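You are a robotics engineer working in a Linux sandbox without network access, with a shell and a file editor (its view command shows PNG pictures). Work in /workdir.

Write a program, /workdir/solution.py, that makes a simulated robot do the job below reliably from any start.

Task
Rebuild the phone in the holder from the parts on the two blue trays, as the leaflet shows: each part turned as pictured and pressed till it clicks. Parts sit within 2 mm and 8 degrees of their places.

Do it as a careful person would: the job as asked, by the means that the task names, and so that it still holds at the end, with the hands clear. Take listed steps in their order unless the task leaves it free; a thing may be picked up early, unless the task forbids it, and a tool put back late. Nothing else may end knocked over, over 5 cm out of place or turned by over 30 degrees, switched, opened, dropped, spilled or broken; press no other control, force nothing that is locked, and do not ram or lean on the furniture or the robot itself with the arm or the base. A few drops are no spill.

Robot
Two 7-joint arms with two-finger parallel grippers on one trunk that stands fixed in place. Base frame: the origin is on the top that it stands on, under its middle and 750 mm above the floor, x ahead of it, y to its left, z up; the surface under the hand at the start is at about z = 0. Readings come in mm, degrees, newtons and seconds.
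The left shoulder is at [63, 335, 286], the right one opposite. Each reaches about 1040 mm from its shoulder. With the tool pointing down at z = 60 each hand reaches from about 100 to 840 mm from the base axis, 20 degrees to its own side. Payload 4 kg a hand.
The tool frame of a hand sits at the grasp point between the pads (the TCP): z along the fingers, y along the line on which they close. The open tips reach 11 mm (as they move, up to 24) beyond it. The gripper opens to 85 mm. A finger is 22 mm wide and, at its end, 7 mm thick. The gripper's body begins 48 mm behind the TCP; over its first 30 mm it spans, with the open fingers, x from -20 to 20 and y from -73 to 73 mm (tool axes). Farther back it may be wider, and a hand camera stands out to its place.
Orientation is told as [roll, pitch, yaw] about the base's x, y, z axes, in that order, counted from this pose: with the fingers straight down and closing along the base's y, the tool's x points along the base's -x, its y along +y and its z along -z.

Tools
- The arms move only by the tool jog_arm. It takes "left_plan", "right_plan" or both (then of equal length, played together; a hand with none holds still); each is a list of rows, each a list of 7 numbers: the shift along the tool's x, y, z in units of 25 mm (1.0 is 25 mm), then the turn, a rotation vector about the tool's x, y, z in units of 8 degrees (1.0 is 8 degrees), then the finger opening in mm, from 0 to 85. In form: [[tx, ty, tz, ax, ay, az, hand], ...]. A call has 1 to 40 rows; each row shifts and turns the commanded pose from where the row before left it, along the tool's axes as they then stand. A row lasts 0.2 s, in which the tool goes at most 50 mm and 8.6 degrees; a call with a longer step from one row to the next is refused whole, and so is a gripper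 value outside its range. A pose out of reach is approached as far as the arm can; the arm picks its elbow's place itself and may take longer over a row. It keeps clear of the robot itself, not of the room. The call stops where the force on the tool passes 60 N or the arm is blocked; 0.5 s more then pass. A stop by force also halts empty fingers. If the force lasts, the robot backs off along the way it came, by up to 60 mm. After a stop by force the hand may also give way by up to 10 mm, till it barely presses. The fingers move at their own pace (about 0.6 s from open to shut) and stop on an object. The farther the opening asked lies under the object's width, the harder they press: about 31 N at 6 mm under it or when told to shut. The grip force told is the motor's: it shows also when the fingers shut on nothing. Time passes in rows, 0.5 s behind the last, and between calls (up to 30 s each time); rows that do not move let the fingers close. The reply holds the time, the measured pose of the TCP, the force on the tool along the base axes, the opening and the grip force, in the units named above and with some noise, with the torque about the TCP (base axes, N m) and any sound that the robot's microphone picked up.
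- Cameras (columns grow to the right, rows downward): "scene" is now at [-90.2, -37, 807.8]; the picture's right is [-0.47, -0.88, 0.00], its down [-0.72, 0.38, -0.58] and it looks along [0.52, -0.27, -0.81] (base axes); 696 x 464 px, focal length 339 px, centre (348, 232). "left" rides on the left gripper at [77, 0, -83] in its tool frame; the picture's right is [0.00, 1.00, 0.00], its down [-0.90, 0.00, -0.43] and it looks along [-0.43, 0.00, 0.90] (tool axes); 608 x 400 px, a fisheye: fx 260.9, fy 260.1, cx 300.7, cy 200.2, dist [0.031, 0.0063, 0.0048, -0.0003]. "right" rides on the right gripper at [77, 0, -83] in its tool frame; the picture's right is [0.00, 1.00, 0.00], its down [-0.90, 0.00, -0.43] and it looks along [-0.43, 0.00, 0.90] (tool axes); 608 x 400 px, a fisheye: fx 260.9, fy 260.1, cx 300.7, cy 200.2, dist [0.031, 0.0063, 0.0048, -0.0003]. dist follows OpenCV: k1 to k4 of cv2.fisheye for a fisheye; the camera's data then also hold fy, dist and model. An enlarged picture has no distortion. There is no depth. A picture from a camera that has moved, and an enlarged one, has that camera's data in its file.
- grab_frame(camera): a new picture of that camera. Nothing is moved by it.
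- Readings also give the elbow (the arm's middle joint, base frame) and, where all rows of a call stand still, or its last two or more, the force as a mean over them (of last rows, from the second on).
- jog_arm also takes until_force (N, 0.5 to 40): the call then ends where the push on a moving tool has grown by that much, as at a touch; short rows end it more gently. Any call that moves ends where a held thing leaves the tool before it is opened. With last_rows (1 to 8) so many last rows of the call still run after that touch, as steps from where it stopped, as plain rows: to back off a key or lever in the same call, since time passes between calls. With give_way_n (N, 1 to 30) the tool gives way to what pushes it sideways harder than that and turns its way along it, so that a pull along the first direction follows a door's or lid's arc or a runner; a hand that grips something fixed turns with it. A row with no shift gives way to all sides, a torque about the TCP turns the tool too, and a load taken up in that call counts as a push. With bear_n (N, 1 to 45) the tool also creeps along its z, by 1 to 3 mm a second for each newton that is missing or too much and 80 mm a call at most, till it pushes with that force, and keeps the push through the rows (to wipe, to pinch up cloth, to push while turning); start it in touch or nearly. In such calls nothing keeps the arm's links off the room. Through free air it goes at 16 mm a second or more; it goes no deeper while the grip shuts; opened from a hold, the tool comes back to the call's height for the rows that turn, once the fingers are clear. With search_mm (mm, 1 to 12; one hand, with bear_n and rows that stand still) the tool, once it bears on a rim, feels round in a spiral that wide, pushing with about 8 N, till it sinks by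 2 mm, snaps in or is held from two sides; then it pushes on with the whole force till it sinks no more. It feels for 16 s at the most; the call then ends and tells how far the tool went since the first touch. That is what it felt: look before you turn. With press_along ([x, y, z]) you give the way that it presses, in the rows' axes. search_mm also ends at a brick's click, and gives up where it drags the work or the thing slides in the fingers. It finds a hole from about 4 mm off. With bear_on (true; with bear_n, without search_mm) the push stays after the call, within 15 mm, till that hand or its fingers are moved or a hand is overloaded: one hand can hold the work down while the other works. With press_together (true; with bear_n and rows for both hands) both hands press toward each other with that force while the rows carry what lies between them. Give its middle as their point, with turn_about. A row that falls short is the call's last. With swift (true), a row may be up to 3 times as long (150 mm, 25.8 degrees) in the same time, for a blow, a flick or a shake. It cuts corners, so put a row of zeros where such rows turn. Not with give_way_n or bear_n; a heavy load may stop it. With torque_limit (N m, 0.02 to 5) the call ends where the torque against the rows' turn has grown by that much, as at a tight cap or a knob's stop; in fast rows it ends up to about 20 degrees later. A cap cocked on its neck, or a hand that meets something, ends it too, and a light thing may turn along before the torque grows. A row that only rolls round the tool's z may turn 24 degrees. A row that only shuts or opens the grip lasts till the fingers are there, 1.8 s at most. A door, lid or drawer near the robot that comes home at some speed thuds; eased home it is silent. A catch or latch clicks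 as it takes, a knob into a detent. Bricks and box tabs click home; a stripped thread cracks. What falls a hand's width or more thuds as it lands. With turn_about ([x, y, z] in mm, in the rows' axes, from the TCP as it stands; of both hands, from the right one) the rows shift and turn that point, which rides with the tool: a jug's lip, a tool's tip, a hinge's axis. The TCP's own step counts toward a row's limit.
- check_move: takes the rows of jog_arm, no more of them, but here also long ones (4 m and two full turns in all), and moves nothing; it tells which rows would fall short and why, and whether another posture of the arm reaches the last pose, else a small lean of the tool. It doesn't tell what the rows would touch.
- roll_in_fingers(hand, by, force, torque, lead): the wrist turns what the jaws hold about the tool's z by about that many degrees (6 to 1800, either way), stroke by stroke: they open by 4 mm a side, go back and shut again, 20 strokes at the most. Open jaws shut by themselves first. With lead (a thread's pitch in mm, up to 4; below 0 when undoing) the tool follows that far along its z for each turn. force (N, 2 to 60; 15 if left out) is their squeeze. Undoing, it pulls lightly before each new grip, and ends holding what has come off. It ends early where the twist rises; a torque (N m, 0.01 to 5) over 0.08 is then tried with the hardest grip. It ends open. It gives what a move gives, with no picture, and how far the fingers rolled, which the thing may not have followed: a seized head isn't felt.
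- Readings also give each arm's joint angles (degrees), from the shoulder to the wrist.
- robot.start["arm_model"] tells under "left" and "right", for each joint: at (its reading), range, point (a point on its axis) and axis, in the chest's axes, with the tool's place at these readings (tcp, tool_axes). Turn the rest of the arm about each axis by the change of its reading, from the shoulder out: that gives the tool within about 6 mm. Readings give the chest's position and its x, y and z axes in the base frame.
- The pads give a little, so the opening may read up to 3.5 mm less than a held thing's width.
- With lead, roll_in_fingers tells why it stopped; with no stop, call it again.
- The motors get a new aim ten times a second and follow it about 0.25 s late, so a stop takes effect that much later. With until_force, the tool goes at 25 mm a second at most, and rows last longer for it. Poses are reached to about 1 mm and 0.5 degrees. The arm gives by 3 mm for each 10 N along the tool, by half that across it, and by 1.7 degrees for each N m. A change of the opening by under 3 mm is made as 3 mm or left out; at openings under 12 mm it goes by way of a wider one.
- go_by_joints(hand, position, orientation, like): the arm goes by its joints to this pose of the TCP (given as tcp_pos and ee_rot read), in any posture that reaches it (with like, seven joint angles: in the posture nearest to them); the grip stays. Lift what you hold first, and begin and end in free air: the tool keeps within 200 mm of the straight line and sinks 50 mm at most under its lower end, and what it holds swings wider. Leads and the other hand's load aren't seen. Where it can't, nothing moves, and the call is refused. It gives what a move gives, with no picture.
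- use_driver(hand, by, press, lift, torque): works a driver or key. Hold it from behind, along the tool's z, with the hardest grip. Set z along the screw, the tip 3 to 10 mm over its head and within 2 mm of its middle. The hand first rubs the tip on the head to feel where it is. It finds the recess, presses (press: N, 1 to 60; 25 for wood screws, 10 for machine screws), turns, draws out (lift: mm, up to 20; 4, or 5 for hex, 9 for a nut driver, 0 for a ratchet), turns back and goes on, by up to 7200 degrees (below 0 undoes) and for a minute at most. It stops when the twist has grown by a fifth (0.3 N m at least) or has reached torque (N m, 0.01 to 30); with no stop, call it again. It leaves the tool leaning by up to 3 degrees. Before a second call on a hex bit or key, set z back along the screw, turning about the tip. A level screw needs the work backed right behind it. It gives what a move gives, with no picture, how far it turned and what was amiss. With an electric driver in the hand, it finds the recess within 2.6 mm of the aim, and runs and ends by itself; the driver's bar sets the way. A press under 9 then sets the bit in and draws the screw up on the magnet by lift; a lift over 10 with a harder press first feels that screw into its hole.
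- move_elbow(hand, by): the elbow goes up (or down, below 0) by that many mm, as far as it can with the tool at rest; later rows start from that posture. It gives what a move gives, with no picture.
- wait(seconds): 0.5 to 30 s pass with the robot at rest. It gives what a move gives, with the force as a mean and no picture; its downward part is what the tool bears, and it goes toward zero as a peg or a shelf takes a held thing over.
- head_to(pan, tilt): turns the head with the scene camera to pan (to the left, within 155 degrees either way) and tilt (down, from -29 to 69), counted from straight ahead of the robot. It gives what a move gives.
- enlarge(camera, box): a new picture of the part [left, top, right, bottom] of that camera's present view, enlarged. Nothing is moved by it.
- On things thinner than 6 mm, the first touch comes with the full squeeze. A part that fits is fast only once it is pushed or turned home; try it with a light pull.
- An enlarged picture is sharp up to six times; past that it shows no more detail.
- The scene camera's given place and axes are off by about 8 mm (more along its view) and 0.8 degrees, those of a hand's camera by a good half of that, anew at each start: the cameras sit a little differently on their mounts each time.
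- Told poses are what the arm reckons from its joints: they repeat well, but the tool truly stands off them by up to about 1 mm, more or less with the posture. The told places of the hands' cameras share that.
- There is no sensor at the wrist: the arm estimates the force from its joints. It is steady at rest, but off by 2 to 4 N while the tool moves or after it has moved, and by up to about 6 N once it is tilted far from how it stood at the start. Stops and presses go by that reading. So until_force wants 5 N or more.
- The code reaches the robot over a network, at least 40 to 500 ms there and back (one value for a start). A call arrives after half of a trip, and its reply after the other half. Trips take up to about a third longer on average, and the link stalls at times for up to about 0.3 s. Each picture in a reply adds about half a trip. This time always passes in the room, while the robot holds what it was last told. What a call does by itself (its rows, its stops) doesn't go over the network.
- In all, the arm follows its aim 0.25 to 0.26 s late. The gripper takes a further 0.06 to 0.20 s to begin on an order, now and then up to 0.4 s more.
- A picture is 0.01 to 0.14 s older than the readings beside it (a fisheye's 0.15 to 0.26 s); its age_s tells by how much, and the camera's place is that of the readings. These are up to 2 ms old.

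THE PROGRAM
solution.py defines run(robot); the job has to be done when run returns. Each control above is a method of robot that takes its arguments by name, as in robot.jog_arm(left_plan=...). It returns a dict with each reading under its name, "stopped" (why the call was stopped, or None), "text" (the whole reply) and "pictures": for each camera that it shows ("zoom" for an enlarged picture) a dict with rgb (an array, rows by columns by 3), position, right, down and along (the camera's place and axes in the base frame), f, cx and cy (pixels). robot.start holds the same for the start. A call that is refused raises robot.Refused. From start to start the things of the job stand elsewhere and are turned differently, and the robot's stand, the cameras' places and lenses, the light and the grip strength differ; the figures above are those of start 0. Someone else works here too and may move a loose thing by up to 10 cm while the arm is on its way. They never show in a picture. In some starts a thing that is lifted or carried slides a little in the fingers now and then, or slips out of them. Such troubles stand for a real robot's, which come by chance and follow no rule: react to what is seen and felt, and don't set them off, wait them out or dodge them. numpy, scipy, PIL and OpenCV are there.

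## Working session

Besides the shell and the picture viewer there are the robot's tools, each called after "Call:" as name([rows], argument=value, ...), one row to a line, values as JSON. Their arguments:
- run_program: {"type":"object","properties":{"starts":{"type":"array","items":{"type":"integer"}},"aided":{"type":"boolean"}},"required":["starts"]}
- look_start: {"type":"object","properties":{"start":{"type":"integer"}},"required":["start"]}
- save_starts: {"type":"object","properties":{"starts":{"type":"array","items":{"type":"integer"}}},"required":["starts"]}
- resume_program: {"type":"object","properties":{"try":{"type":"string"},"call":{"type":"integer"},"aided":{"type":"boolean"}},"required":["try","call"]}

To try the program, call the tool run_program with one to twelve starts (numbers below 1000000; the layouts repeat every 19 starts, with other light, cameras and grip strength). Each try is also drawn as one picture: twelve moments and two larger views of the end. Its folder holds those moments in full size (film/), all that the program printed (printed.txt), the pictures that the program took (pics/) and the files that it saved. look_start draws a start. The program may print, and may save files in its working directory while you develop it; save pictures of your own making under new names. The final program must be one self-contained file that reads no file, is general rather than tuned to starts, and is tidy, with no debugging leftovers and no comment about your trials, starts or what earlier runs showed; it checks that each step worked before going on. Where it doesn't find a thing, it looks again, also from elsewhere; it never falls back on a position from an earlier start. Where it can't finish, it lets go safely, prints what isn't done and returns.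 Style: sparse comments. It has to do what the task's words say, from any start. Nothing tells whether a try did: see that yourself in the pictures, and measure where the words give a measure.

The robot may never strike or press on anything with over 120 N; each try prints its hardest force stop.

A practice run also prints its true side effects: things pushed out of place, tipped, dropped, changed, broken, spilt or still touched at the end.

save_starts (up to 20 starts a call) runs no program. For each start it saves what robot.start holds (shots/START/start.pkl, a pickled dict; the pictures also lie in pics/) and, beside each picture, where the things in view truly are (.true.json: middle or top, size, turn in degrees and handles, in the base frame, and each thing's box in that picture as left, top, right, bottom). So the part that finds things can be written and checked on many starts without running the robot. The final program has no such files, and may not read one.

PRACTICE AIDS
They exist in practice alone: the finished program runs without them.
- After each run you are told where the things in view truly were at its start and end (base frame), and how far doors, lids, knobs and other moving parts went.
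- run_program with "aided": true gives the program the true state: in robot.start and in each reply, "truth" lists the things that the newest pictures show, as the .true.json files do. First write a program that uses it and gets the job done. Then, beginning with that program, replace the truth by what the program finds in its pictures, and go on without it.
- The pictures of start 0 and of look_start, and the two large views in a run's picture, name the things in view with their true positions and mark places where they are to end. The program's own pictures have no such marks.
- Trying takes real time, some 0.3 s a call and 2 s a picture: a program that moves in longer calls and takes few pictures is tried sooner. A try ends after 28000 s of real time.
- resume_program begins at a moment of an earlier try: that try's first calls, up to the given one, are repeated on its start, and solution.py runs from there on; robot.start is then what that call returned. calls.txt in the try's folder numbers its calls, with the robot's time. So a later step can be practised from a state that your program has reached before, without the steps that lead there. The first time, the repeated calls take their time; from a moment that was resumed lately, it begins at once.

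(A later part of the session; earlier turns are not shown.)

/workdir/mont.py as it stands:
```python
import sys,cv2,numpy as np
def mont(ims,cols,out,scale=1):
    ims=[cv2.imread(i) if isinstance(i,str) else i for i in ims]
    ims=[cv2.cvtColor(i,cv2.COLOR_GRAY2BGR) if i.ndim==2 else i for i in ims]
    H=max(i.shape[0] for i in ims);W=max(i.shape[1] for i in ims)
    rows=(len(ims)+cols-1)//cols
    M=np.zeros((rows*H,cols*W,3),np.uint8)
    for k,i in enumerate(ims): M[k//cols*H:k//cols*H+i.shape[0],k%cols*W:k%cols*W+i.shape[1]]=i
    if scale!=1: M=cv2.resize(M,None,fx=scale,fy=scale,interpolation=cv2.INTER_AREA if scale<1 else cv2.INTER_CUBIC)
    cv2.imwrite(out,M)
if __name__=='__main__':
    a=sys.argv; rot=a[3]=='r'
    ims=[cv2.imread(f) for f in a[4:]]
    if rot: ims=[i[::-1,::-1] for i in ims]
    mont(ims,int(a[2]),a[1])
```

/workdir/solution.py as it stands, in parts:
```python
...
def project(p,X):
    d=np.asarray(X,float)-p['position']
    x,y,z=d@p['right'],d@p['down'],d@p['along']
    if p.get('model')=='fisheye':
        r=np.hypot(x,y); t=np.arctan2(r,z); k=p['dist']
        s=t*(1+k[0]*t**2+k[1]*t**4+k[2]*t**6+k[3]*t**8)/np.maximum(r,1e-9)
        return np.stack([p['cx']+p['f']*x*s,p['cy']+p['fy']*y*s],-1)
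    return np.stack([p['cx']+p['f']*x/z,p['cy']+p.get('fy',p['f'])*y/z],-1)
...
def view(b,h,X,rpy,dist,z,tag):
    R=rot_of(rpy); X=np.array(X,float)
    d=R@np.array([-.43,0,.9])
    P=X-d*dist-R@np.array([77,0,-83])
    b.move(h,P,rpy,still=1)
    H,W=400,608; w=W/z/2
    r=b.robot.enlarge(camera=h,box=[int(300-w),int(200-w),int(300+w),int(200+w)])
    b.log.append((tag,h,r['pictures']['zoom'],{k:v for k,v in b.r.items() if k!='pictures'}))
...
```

View /workdir/tmp/a.png

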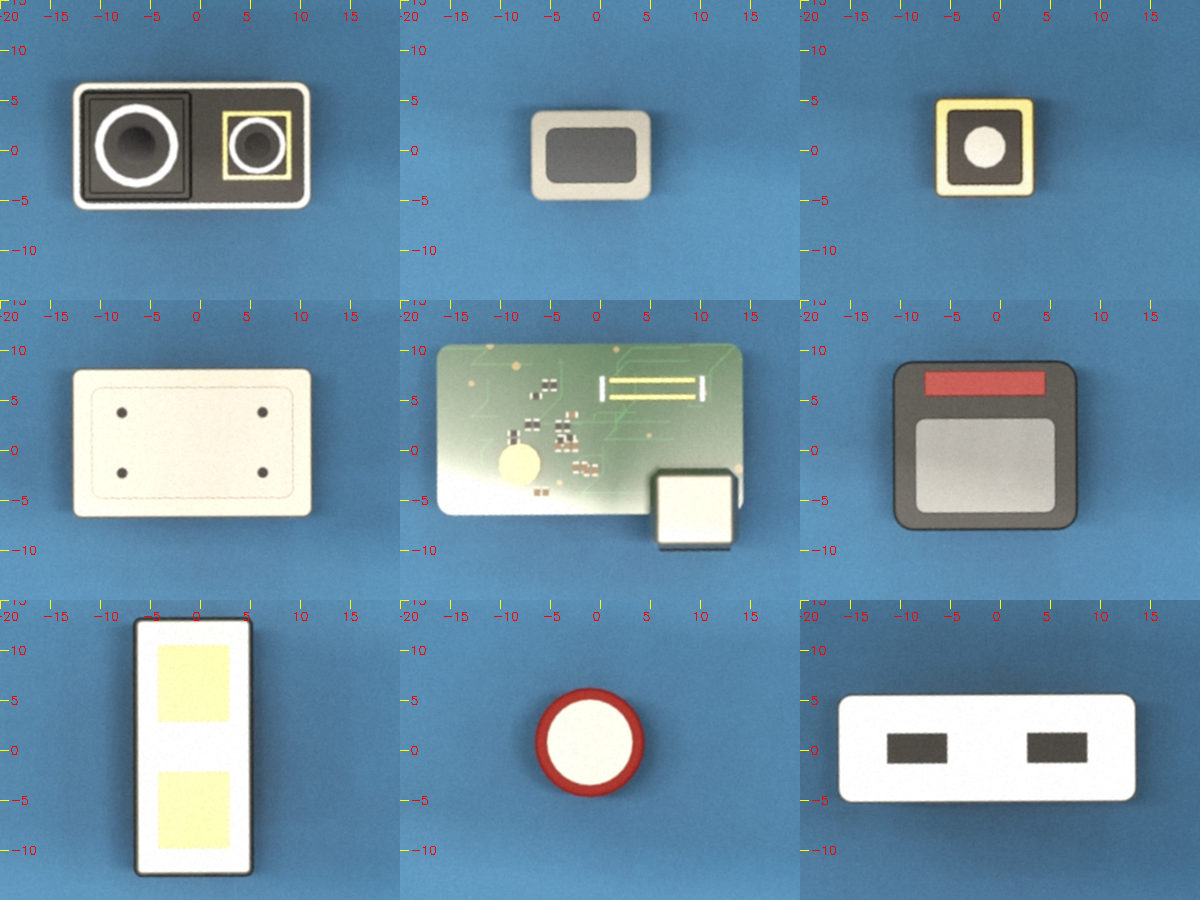

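View /workdir/tmp/b.png

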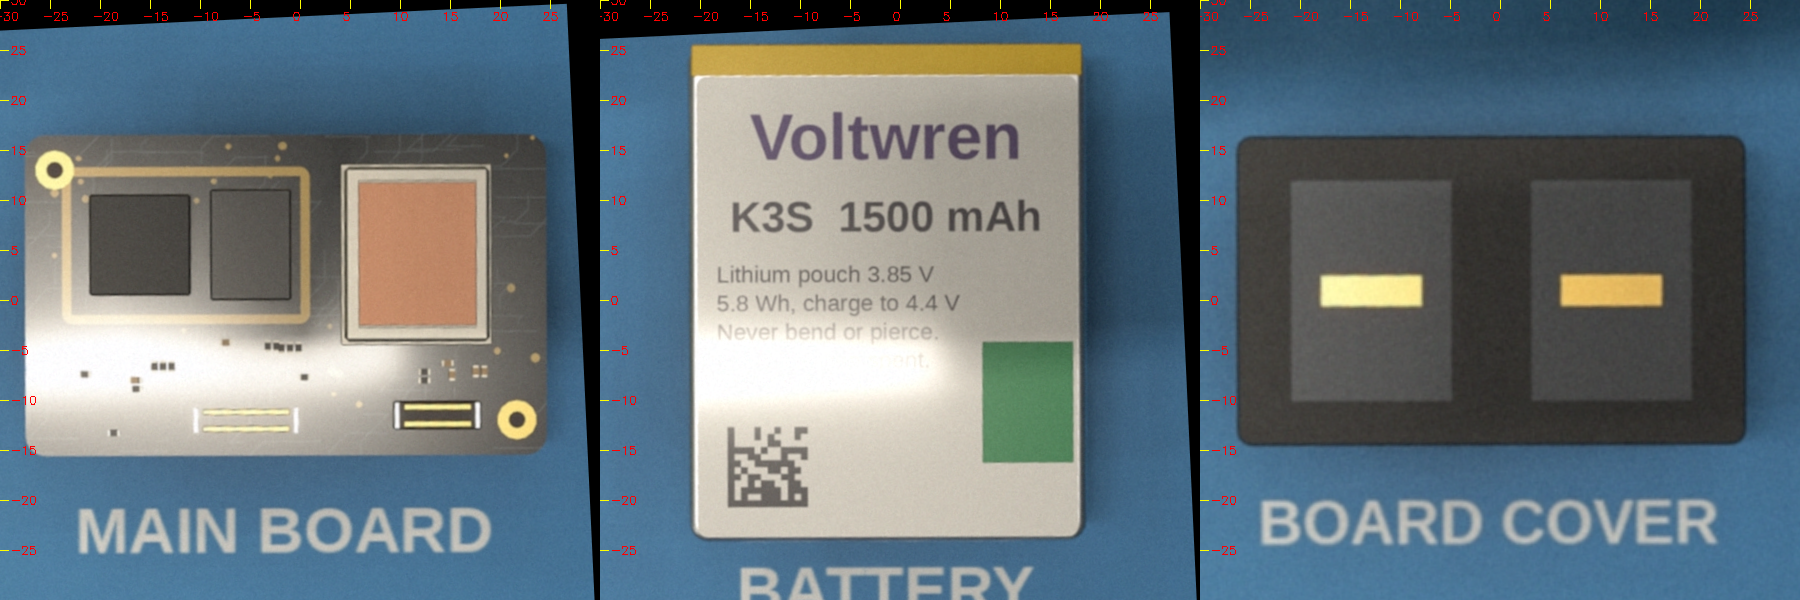

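View /workdir/tmp/c.png

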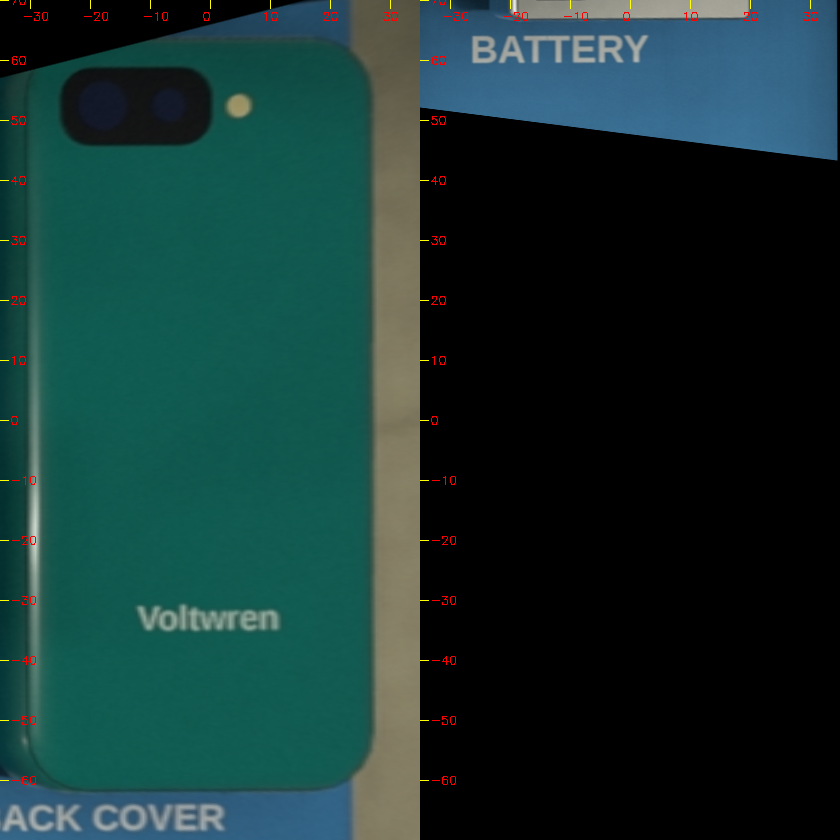

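```bash
cd /workdir; mkdir -p src
cat > src/a_geom.py <<'EOF'
"""Rebuilds the phone in the holder from the parts on the two blue trays, in the leaflet's order."""
from dataclasses import dataclass

import cv2
import numpy as np
from scipy.optimize import least_squares
from scipy.spatial.transform import Rotation


# Poses are 4 x 4 matrices, in millimetres and degrees.

def turn(vector):
    return cv2.Rodrigues(np.radians(np.asarray(vector, float)))[0]


def turn_of(matrix):
    return Rotation.from_matrix(matrix[:3, :3]).as_rotvec(degrees=True)


def pose(position=(0, 0, 0), axes=None, yaw=0.0):
    out = np.eye(4)
    out[:3, :3] = turn([0, 0, yaw]) if axes is None else axes
    out[:3, 3] = position
    return out


def inverse(a):
    return pose(-a[:3, :3].T @ a[:3, 3], a[:3, :3].T)


def apply(a, points):
    return np.asarray(points, float) @ a[:3, :3].T + a[:3, 3]


def nudged(a, step):
    """The pose shifted along and turned about its own axes."""
    return a @ pose(step[:3], turn(step[3:]))


def difference(a, b):
    d = inverse(a) @ b
    return np.r_[d[:3, 3], turn_of(d)]


def raised(a, height):
    return pose((0, 0, height)) @ a


def yaw_of(a):
    return float(np.degrees(np.arctan2(a[1, 0], a[0, 0])))


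def levelled(a, z=None):
    return pose((a[0, 3], a[1, 3], a[2, 3] if z is None else z), yaw=yaw_of(a))


def tilt_of(a):
    return float(np.degrees(np.arccos(np.clip(abs(a[2, 2]), 0, 1))))


def wrapped(angle, period=360):
    return (angle + period / 2) % period - period / 2


def square_up(axes):
    u, _, v = np.linalg.svd(np.asarray(axes, float))
    return u @ v


EOF
cat > src/c_vision.py <<'EOF'
# Seeing

class View:
    """A picture with its camera, corrected for the error of the camera's mount."""

    def __init__(self, picture, mount=np.zeros(6)):
        self.rgb = picture["rgb"]
        axes = square_up(np.array([picture["right"], picture["down"], picture["along"]]).T)
        self.told = pose(picture["position"], axes)
        self.camera = nudged(self.told, mount)
        self.focal = np.array([picture["f"], picture.get("fy", picture["f"])])
        self.centre = np.array([picture["cx"], picture["cy"]]) - 0.5
        self.dist = picture["dist"] if picture.get("model") == "fisheye" else None
        self.size = np.array(self.rgb.shape[1::-1])
        self.tone = cv2.GaussianBlur(np.sqrt(self.rgb.astype(np.float32) + 6), (0, 0), 0.9)

    def project(self, points, camera=None):
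        p = apply(inverse(self.camera if camera is None else camera), points)
        if self.dist is None:
            return p[..., :2] / np.maximum(p[..., 2:], 1) * self.focal + self.centre
        radius = np.maximum(np.linalg.norm(p[..., :2], axis=-1, keepdims=True), 1e-9)
        angle = np.arctan2(radius, p[..., 2:])
        bent = angle * (1 + sum(k * angle ** (2 * i + 2) for i, k in enumerate(self.dist)))
        return p[..., :2] / radius * bent * self.focal + self.centre

    def inside(self, pixels, margin=1):
        return ((pixels >= margin) & (pixels <= self.size - 1 - margin)).all(-1)

    def scale(self, point):
        return self.focal[0] / max(apply(inverse(self.camera), point)[2], 1)

    @staticmethod
    def sample(image, pixels):
        pixels = pixels.astype(np.float32)
        return cv2.remap(image, pixels[..., 0], pixels[..., 1], cv2.INTER_LINEAR, borderMode=cv2.BORDER_REPLICATE)

    def plan(self, image, middle, reach, cell):
        """The picture laid on the level plane through middle: columns along x, rows along y."""
        steps = np.arange(-int(reach / cell), int(reach / cell) + 1) * cell
        x, y = np.meshgrid(middle[0] + steps, middle[1] + steps)
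        points = np.dstack([x, y, np.full_like(x, middle[2])])
        pixels = self.project(points)
        blur = 0.4 * cell * self.scale(middle)
        image = cv2.GaussianBlur(image, (0, 0), blur) if blur > 0.6 else image
        return self.sample(image, pixels), self.inside(pixels), points


class Shape:
    """Points round the outlines of a thing's slabs."""

    def __init__(self, slabs, spacing=0.8):
        self.slabs = np.array(slabs, float)
        rows = []
        for index, (x, y, w, h, corner, low, high, fillet) in enumerate(self.slabs):
            core = np.array([w / 2 - corner, h / 2 - corner])
            for quarter, signs in enumerate(((1, 1), (-1, 1), (-1, -1), (1, -1))):
                normal = np.round([np.cos(quarter * np.pi / 2), np.sin(quarter * np.pi / 2)])
                half = core[1 - quarter % 2] - (0 if corner else 0.3)
                count = int(round(2 * half / spacing)) if half > 0.4 else 0
                for along in (np.arange(count) + 0.5) / max(count, 1) * 2 * half - half:
                    point = normal * [w / 2, h / 2] + along * normal[::-1]
                    rows.append([x + point[0], y + point[1], *normal, low, high, fillet, index])
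                count = int(round(corner * np.pi / 2 / spacing))
                for angle in (quarter + (np.arange(count) + 0.5) / max(count, 1)) * np.pi / 2:
                    normal = np.array([np.cos(angle), np.sin(angle)])
                    point = core * signs + corner * normal
                    rows.append([x + point[0], y + point[1], *normal, low, high, fillet, index])
        rows = np.array(rows)
        self.xy, self.normal, self.low, self.high, self.fillet = rows[:, :2], rows[:, 2:4], *rows[:, 4:7].T
        self.slab = rows[:, 7].astype(int)
        self.solids = self.slabs[self.slabs[:, 6] - self.slabs[:, 5] > 0.3]
        self.radius = np.linalg.norm(self.xy, axis=1).max()

    def silhouette(self, eye):
        """Far sides show their rounded upper edge, near sides their lower one."""
        outward = ((eye[:2] - self.xy) * self.normal).sum(1)
        upward = eye[2] - self.high
        length = np.hypot(outward, upward)
        far = outward < 0
        inset = np.where(far, self.fillet * (1 - upward / length), 0)
        z = np.where(far, self.high - self.fillet * (1 + outward / length), self.low)
        return np.c_[self.xy - inset[:, None] * self.normal, z]

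    def hides(self, points, eye, grow=0.0, own=None):
        """Which points lie behind one of the solid slabs; own names the slab that each point is on."""
        hidden = np.zeros(len(points), bool)
        for index, (x, y, w, h, corner, low, high, fillet) in enumerate(self.slabs):
            if high - low > 0.3:
                half = np.array([w, h]) / 2 + grow - 0.2 * corner
                ends = np.array([[*([x, y] - half), low], [*([x, y] + half), high + grow - 0.3 * fillet]])
                with np.errstate(divide="ignore", invalid="ignore"):
                    hits = (ends[:, None] - points) / (eye - points)
                behind = hits.min(0).max(1).clip(1e-3) < hits.max(0).min(1)
                hidden |= behind if own is None else behind & (own != index)
        return hidden


class Edges:
    """The brightness and colour steps across a shape's outlines in one view."""

    def __init__(self, view, shape, place, reach, screens=()):
        eye = view.camera[:3, 3]
        own_eye = apply(inverse(place), eye)
        points = shape.silhouette(own_eye)
        seen = ~shape.hides(points, own_eye, -0.05, shape.slab)
        for screen, screen_place, grow in screens:
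            back = inverse(screen_place)
            seen &= ~screen.hides(apply(back @ place, points), apply(back, eye), grow)
        pixels = view.project(apply(place, points))
        seen &= view.inside(pixels, 4)
        self.view, self.points, self.pixels, self.slab = view, points[seen], pixels[seen], shape.slab[seen]
        self.scale = view.scale(place[:3, 3])
        self.count = int(seen.sum())
        if not self.count:
            return
        tangent = np.c_[-shape.normal[seen, 1], shape.normal[seen, 0], np.zeros(self.count)]
        along = view.project(apply(place, self.points + 0.1 * tangent)) - self.pixels
        along /= np.linalg.norm(along, axis=1, keepdims=True)
        self.across = along[:, ::-1] * [1, -1]
        self.span = int(reach * self.scale) + 3
        steps = np.arange(-self.span - 1, self.span + 2)
        grid = self.pixels[:, None] + steps[:, None] * self.across[:, None]
        side = max(1.0, 0.2 * self.scale)
        profile = sum(view.sample(view.tone, grid + k * side * along[:, None]) for k in (-1, 0, 1)) / 3
        self.step = np.linalg.norm(profile[:, 2:] - profile[:, :-2], axis=2) / 2

    def shift(self, place, camera=None):
        """How far each point moves across its outline, in pixels."""
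        return ((self.view.project(apply(place, self.points), camera) - self.pixels) * self.across).sum(1)

    def slope(self, place):
        here = self.shift(place)
        return np.array([self.shift(nudged(place, 0.01 * unit)) - here for unit in np.eye(6)]).T / 0.01

    def nearest(self, expected, window):
        """The best step near each expected offset, and how clear it is."""
        step = self.step
        offsets = np.arange(1, step.shape[1] - 1) - self.span
        peak = (step[:, 1:-1] >= step[:, :-2]) & (step[:, 1:-1] > step[:, 2:])
        closeness = np.exp(-0.5 * ((offsets - expected[:, None]) / window) ** 2)
        best = np.argmax(peak * np.sqrt(step[:, 1:-1]) * closeness, axis=1)
        rows = np.arange(self.count)
        a, b, c = step[rows, best], step[rows, best + 1], step[rows, best + 2]
        found = offsets[best] + np.clip((a - c) / np.minimum(2 * (a - 2 * b + c), -1e-6), -0.5, 0.5)
        return found, peak[rows, best] * b ** 2 / (b ** 2 + FAINT ** 2)


@dataclass
class Sighting:
    place: np.ndarray
    share: float
    count: int


def vote(edge_sets, shape, place, reach, swing):
    """The shift and turn in the thing's own plane that puts most of its outline on steps."""
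    cell = max(0.2, 1.2 / max(e.scale for e in edge_sets), reach / 12)
    shifts = np.arange(-int(reach / cell), int(reach / cell) + 1) * cell
    angle = np.degrees(cell / shape.radius)
    turns = np.arange(-int(swing / angle), int(swing / angle) + 1) * angle
    grid = np.stack(np.meshgrid(shifts, shifts, turns), -1).reshape(-1, 3)
    score = np.zeros(len(grid))
    for e in edge_sets:
        some = slice(None, None, 1 + e.count // 300)
        strength = e.step[some] / (e.step[some] + 2 * FAINT)
        strength = cv2.GaussianBlur(strength, (0, 1), max(0.5, 0.4 * cell * e.scale))
        strength -= 0.7 * cv2.GaussianBlur(strength, (0, 1), max(3, 2 * cell * e.scale))
        index = np.rint(grid @ e.slope(place)[some][:, [0, 1, 5]].T).astype(int) + e.span
        score += strength[np.arange(len(strength)), index.clip(0, 2 * e.span)].sum(1) * some.step
    x, y, yaw = grid[np.argmax(score)]
    return nudged(place, [x, y, 0, 0, 0, yaw])


def fit(views, shape, guess, doubt, reach=0.0, swing=0.0, screens=()):
    """Refines a pose. doubt is the spread allowed round the guess along and about each of its axes."""
    def edges(at, width):
        return [e for e in (Edges(v, shape, at, width, screens) for v in views) if e.count]

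    place = guess
    while reach > 0.4:
        sets = edges(place, 1.5 * reach + np.radians(swing) * shape.radius)
        if sets:
            place = vote(sets, shape, place, reach, swing)
        reach, swing = (reach / 4, swing / 3) if reach > 2 else (0, 0)
    for window in (0.5, 0.3, 0.2):
        sets = edges(place, 2 * window)
        if not sets:
            return Sighting(place, 0.0, 0)
        for _ in range(4):
            matrix = np.diag(1 / np.square(doubt))
            pull = -matrix @ difference(guess, place)
            agreement = []
            for e in sets:
                width = max(window * e.scale, 5 * window)
                here = e.shift(place)
                found, clear = e.nearest(here, width)
                miss = found - here
                agreement.append(clear * np.clip(1 - (miss / (1.5 * width)) ** 2, 0, 1) ** 2)
                slope = e.slope(place)
                weight = agreement[-1] / (EDGE_NOISE * max(e.scale, 5)) ** 2
                matrix += slope.T * weight @ slope
                pull += slope.T @ (weight * miss)
            place = nudged(place, np.linalg.solve(matrix, pull))
    agreement = np.concatenate(agreement)
    return Sighting(place, float(agreement.mean()), len(agreement))


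def candidates(view, shape, middle, reach, yaws, count=4):
    """Level poses within reach of middle where the picture's edges run as the shape's do."""
    cell = float(np.clip(shape.radius / 18, 0.8 / view.scale(middle), 2.0))
    top = float(np.median(shape.high))
    image, valid, points = view.plan(view.tone, middle + [0, 0, top], reach + shape.radius + 4 * cell, cell)
    gx, gy = (cv2.Sobel(image, cv2.CV_32F, *order, scale=1 / 8) for order in ((1, 0), (0, 1)))
    xx, yy, xy = (gx * gx).sum(2), (gy * gy).sum(2), (gx * gy).sum(2)
    power = xx + yy
    valid = cv2.erode(valid.astype(np.uint8), np.ones((5, 5)))
    field = np.dstack([xx - yy, 2 * xy]) * (valid / (power + cv2.blur(power, (7, 7)) + FAINT ** 2))[..., None]
    field = cv2.GaussianBlur(field.astype(np.float32), (0, 0), 0.6)
    half = int(shape.radius / cell) + 3
    eye = view.camera[:3, 3] - middle
    best = np.full(np.array(field.shape[:2]) - 2 * half, -1.0)
    best_yaw = np.zeros_like(best)
    for yaw in yaws:
        axes = turn([0, 0, yaw])
        outline = shape.silhouette(eye @ axes) @ axes.T
        flat = outline[:, :2] - (outline[:, 2:] - top) * eye[:2] / (eye[2] - top)
        column, row = (np.rint(flat / cell).astype(int) + half).clip(0, 2 * half).T
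        normal = shape.normal @ axes[:2, :2].T
        template = np.zeros((2 * half + 1, 2 * half + 1, 2), np.float32)
        template[row, column] = np.c_[normal[:, 0] ** 2 - normal[:, 1] ** 2, 2 * normal[:, 0] * normal[:, 1]]
        score = cv2.matchTemplate(field, template, cv2.TM_CCORR) / np.count_nonzero(template.any(2))
        best_yaw[score > best] = yaw
        best = np.maximum(best, score)
    found = []
    for _ in range(count):
        row, column = np.unravel_index(np.argmax(best), best.shape)
        x, y, _ = points[row + half, column + half]
        found.append((float(best[row, column]), pose((x, y, middle[2]), yaw=best_yaw[row, column])))
        cv2.circle(best, (int(column), int(row)), half // 2, -1, -1)
    return found


EOF
cat > src/b_model.py <<'EOF'
# The things, each as slabs of one colour: x to the phone's right, y to its top, z up from the foot.

def slab(x, y, w, h, corner, low, high=None, fillet=0.0):
    return x, y, w, h, corner, low, low if high is None else high, fillet


def disc(x, y, diameter, low, high=None, fillet=0.0):
    return slab(x, y, diameter, diameter, diameter / 2, low, high, fillet)


def rib(x0, y0, x1, y1):
    return slab((x0 + x1) / 2, (y0 + y1) / 2, x1 - x0 or 1.2, y1 - y0 or 1.2, 0, FLOOR, RIM - 0.2, 0.6)


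FLOOR, RIM = 17.6, 20.0
FAINT = 0.08
EDGE_NOISE = 0.25
HOLDER = [
    slab(0, 0, 80, 162, 1, 0, 12, 0.5), slab(0, 0, 60, 128, 10, 12, RIM, 0.6),
    slab(0, 72, 43, 16, 1, 12, 18, 0.5), slab(0, -72, 43, 16, 1, 12, 18, 0.5),
    *[disc(x, y, 6, 20.3) for x in (-12, 12) for y in (-72, 72)]]
RIBS = [
    rib(-24.5, 60.4, -2.5, 60.4), rib(1.5, 58.4, 11.5, 58.4), rib(15.5, 58.9, 23.5, 58.9),
    rib(-26.4, 47.5, -26.4, 58.5), rib(-0.5, 47.5, -0.5, 58.5), rib(13.5, 49, 13.5, 57), rib(25.4, 49, 25.4, 57),
    rib(-25, 45.4, 25, 45.4), rib(-26.9, 13.5, -26.9, 43.5), rib(26.9, 13.5, 26.9, 43.5), rib(-26.5, 11.5, 25.5, 11.5),
    rib(-14.5, -38.5, -14.5, 9.5), rib(-26.5, -16.4, -16.5, -16.4), rib(-26, -24.5, -17, -24.5),
    rib(-26, -37.4, -17, -37.4), rib(27.4, -38.5, 27.4, 9.5), rib(-24.5, -40.4, 25.5, -40.4),
    rib(-26.5, -57.5, -26.5, -42.5), rib(5.9, -57.5, 5.9, -42.5), rib(26.4, -57.5, 26.4, -42.5),
    rib(-24.5, -59.4, 4, -59.4), rib(8, -59.4, 24.5, -59.4)]
SLABS = {
    "earpiece": [slab(0, 0, 12, 9, 1.2, 0, 4.5, 0.4), slab(0, 0, 9, 5.6, 1, 4.5, 4.7)],
    "front camera": [slab(0, 0, 10, 10, 1, 0, 4.2, 0.4), slab(0, 0, 7.5, 7.5, 0.8, 4.2, 5), disc(0, 0, 4.2, 5.1)],
    "rear camera": [slab(0, 0, 24, 13, 1.5, 0, 4.6, 0.4), slab(0, 0, 22.4, 11.4, 1, 4.6, 4.8),
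                    disc(-5.5, 0, 8.3, 5.8), disc(-5.5, 0, 6.8, 5.8), disc(6.5, 0, 5.7, 5.6), disc(6.5, 0, 4.6, 5.6)],
    "main board": [slab(0, 0, 52, 32, 2, 1, 2, 0.1), slab(-10, 5, 24.8, 15.8, 1, 2), slab(-10, 5, 23, 14, 0.5, 2),
                   slab(13, 4, 15, 18, 0, 2, 2.3), slab(13, 4, 11.8, 14.3, 0, 4), disc(-23, 12.5, 3.9, 2.1),
                   disc(23, -12.5, 3.9, 2.1)],
    "shield can": [slab(0, 0, 24, 15, 0.8, 0, 2, 0.3), slab(0, 0, 20.2, 11.2, 1, 2.1),
                   *[disc(x, y, 1.1, 2.1) for x in (-7, 7) for y in (-3, 3)]],
    "charging board": [slab(0, 0, 30.5, 17, 1.2, 1, 2, 0.1), slab(10.5, -7.8, 8.8, 8, 0.8, 2, 5.2, 1),
                       disc(-7, -3.5, 4.1, 2, 3), slab(6.25, 5, 8.5, 0.6, 0, 2.2), slab(6.25, 3.3, 8.5, 0.6, 0, 2.2)],
    "loudspeaker": [slab(0, 0, 18.5, 17, 2, 0, 5, 0.5), slab(0, -2, 13.9, 9.5, 1, 5, 5.2), slab(0, 6.2, 12, 2.5, 0, 5)],
    "vibration motor": [disc(0, 0, 11, 0, 3.8, 0.8), disc(0, 0, 8.6, 3.8, 4)],
    "sim reader": [slab(0, 0, 12, 26, 0.8, 0, 2.3, 0.2), slab(0, 0, 11.4, 25.2, 0.6, 2.3, 3, 0.2),
                   slab(0, 6.35, 7.2, 7.7, 0, 3.1), slab(0, -6.35, 7.2, 7.7, 0, 3.1)],
    "slim battery": [slab(0, 0, 39.5, 49.6, 1.5, 0, 4.8, 0.8), slab(0, 23.3, 39, 3, 0, 4.8),
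                     slab(14.1, -11, 9, 12, 0, 4.9), slab(-12, -17.5, 8, 8, 0, 4.9)],
    "flex strip": [slab(0, 0, 12, 57, 0, 3.3, 3.7), slab(0, 31, 12, 5, 0, 0, 3.8), slab(0, -31, 12, 5, 0, 0, 3.8)],
    "port bracket": [slab(0, 0, 30, 11, 1.2, 4, 5, 0.3), slab(-7, 0, 6, 3, 0, 5), slab(7, 0, 6, 3, 0, 5)],
    "board cover": [slab(0, 0, 51, 31, 1.2, 4, 5, 0.3), slab(-12, 0, 16, 22, 0, 5), slab(12, 0, 16, 22, 0, 5),
                    slab(-12, 0, 10, 3, 0, 5.1), slab(12, 0, 10, 3, 0, 5.1)],
    "teal back cover": [slab(0, 0, 60, 128, 10, 0, 6, 2.5), slab(-11.3, 51.3, 25, 13, 4.5, 6, 6.3),
                        disc(5.8, 51.3, 4, 6.1)],
}


EOF
cat > tv.py <<'EOF'
import pickle,glob,sys
src=''.join(open(f).read() for f in ('src/a_geom.py','src/b_model.py','src/c_vision.py'))
exec(src)
from mont import mont
np.set_printoptions(precision=2,suppress=True,linewidth=200)
def load(run): return pickle.load(open(glob.glob(f'runs/{run}_start*')[0]+'/log.pkl','rb'))
def draw(view,shape,place,screens=(),crop=None,im=None,out=400):
    e=Edges(view,shape,place,.4,screens)
    c=view.project(apply(place,[0,0,2])); r=crop or shape.radius*view.scale(place[:3,3])*1.15+10
    k=out/2/r; M=np.array([[k,0,out/2-k*c[0]],[0,k,out/2-k*c[1]]])
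    im=cv2.warpAffine(view.rgb[:,:,::-1],M,(out,out),flags=cv2.INTER_CUBIC)
    im=(255*(im/255.)**.7).astype(np.uint8)
    if e.count:
        f,cl=e.nearest(np.zeros(e.count),max(.2*e.scale,1))
        for p,ok in zip(e.pixels@M[:,:2].T+M[:,2],cl*(abs(f)<max(.2*e.scale,1))): cv2.circle(im,tuple(np.rint(p*16).astype(int)),14,(0,255,0) if ok>.5 else (0,0,255),-1,cv2.LINE_AA,4)
    return np.ascontiguousarray(im[::-1,::-1])
EOF
cat > tmp/refine.py <<'EOF'
exec(open('tv.py').read())
m,sh,V=pickle.load(open('tmp/ba.pkl','rb'))
PARTS={'rear camera':[345,220],'earpiece':[352,158],'front camera':[358,98],'shield can':[289,214],'charging board':[294,152],'loudspeaker':[302,92],'sim reader':[234,208],'vibration motor':[240,146],'port bracket':[247,86],'main board':[287,-196],'slim battery':[289,-273],'flex strip':[199,-268],'board cover':[203,-191],'teal back cover':[241,-352]}
L=load('006')[:20]+load('006')[31:34]+load('009')
ims=[]
for k,(n,X) in enumerate(PARTS.items()):
    S=Shape(SLABS[n]); g=pose((*X,13),yaw=-84 if k<9 else -93)
    for l in L:
        if l[0]!=n: continue
        v=View(l[2],m[0 if l[1]=='right' else 1])
        s=fit([v],S,g,[3,3,.01,.01,.01,3],reach=3,swing=2)
        print(n,difference(g,s.place),round(s.share,2),s.count)
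        if s.count: ims.append(draw(v,S,s.place,out=300))
mont(ims[:24],6,'tmp/a.png'); mont(ims[24:],6,'tmp/b.png')
EOF
python3 tmp/refine.py
```

```text
rear camera [-0.8   0.43 -0.   -0.   -0.    0.19] 0.82 274
rear camera [-0.28  1.1  -0.   -0.    0.   -0.35] 0.75 274
rear camera [-1.95  0.54  0.    0.    0.    0.13] 0.75 274
rear camera [-0.42  0.96 -0.   -0.    0.   -0.43] 0.76 274
earpiece [-0.89 -0.53 -0.   -0.    0.    0.22] 0.98 82
earpiece [-0.82  0.98 -0.   -0.   -0.    0.26] 0.82 82
earpiece [-2.57  0.25 -0.   -0.   -0.    0.27] 0.85 82
earpiece [-1.08  0.19 -0.   -0.   -0.    0.21] 0.78 82
front camera [-1.52  0.26 -0.   -0.    0.    0.17] 0.71 100
front camera [-1.11  1.18 -0.   -0.   -0.    0.58] 0.76 100
front camera [-2.7   0.5   0.    0.   -0.    0.24] 0.85 91
front camera [-1.24  1.02 -0.   -0.   -0.    0.27] 0.89 100
shield can [-0.77  0.72 -0.   -0.    0.    0.22] 0.71 190
shield can [-2.05  1.05  0.    0.    0.    0.24] 0.76 190
shield can [-1.35  2.67  0.    0.   -0.    0.19] 0.79 190
charging board [-1.01  2.03  0.    0.   -0.   -0.05] 0.8 201
charging board [-2.37  2.24  0.    0.   -0.   -0.1 ] 0.84 193
charging board [-0.57  2.67 -0.   -0.    0.   -0.75] 0.69 200
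loudspeaker [-1.46  0.45  0.    0.   -0.    0.25] 0.9 172
loudspeaker [-2.51  0.84  0.    0.   -0.    0.25] 0.94 172
loudspeaker [-1.29  1.55  0.   -0.   -0.    0.31] 0.87 172
sim reader [-0.64  0.31  0.    0.    0.    0.18] 0.88 252
sim reader [-2.52  0.23  0.    0.    0.   -0.14] 0.57 220
sim reader [-0.61  1.21  0.    0.   -0.    0.25] 0.81 237
vibration motor [-1.01  0.76 -0.   -0.   -0.    0.  ] 0.99 76
vibration motor [-1.51  0.43 -0.   -0.   -0.    0.  ] 0.82 76
vibration motor [-0.75  0.86 -0.   -0.    0.    0.  ] 0.87 76
port bracket [-1.27  0.18 -0.   -0.    0.    0.3 ] 0.55 138
port bracket [-1.86  0.24  0.    0.   -0.    0.25] 0.96 138
port bracket [-1.08  0.62  0.    0.   -0.    0.36] 0.95 138
main board [-1.4   0.49  0.   -0.   -0.    0.17] 0.87 570
main board [-3.14  0.45 -0.   -0.    0.    0.29] 0.55 570
main board [-1.02  0.45 -0.   -0.    0.    0.12] 0.82 570
slim battery [-1.19  0.85 -0.    0.   -0.    0.12] 0.68 406
slim battery [-2.28  0.92 -0.   -0.   -0.    0.17] 0.6 406
slim battery [-0.63  1.58 -0.    0.    0.    0.07] 0.81 406
flex strip [-0.79  0.8   0.   -0.   -0.    0.14] 0.99 165
flex strip [-3.34  1.63 -0.    0.    0.    0.17] 0.51 237
flex strip [-0.84  0.81 -0.   -0.    0.   -0.45] 0.81 82
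board cover [-0.86  0.94  0.    0.    0.    0.13] 0.95 446
board cover [-3.26 -0.21 -0.    0.    0.    0.06] 0.57 446
board cover [-0.83  0.58 -0.   -0.    0.    0.14] 0.9 446
teal back cover [-1.71  0.72 -0.    0.   -0.    0.28] 0.66 313
teal back cover [-4.04  1.41 -0.   -0.    0.    0.08] 0.58 198
teal back cover [-3.43 -0.26 -0.   -0.    0.   -0.19] 0.52 327
teal back cover [-0.95  1.32 -0.    0.    0.01  0.21] 0.73 511
```

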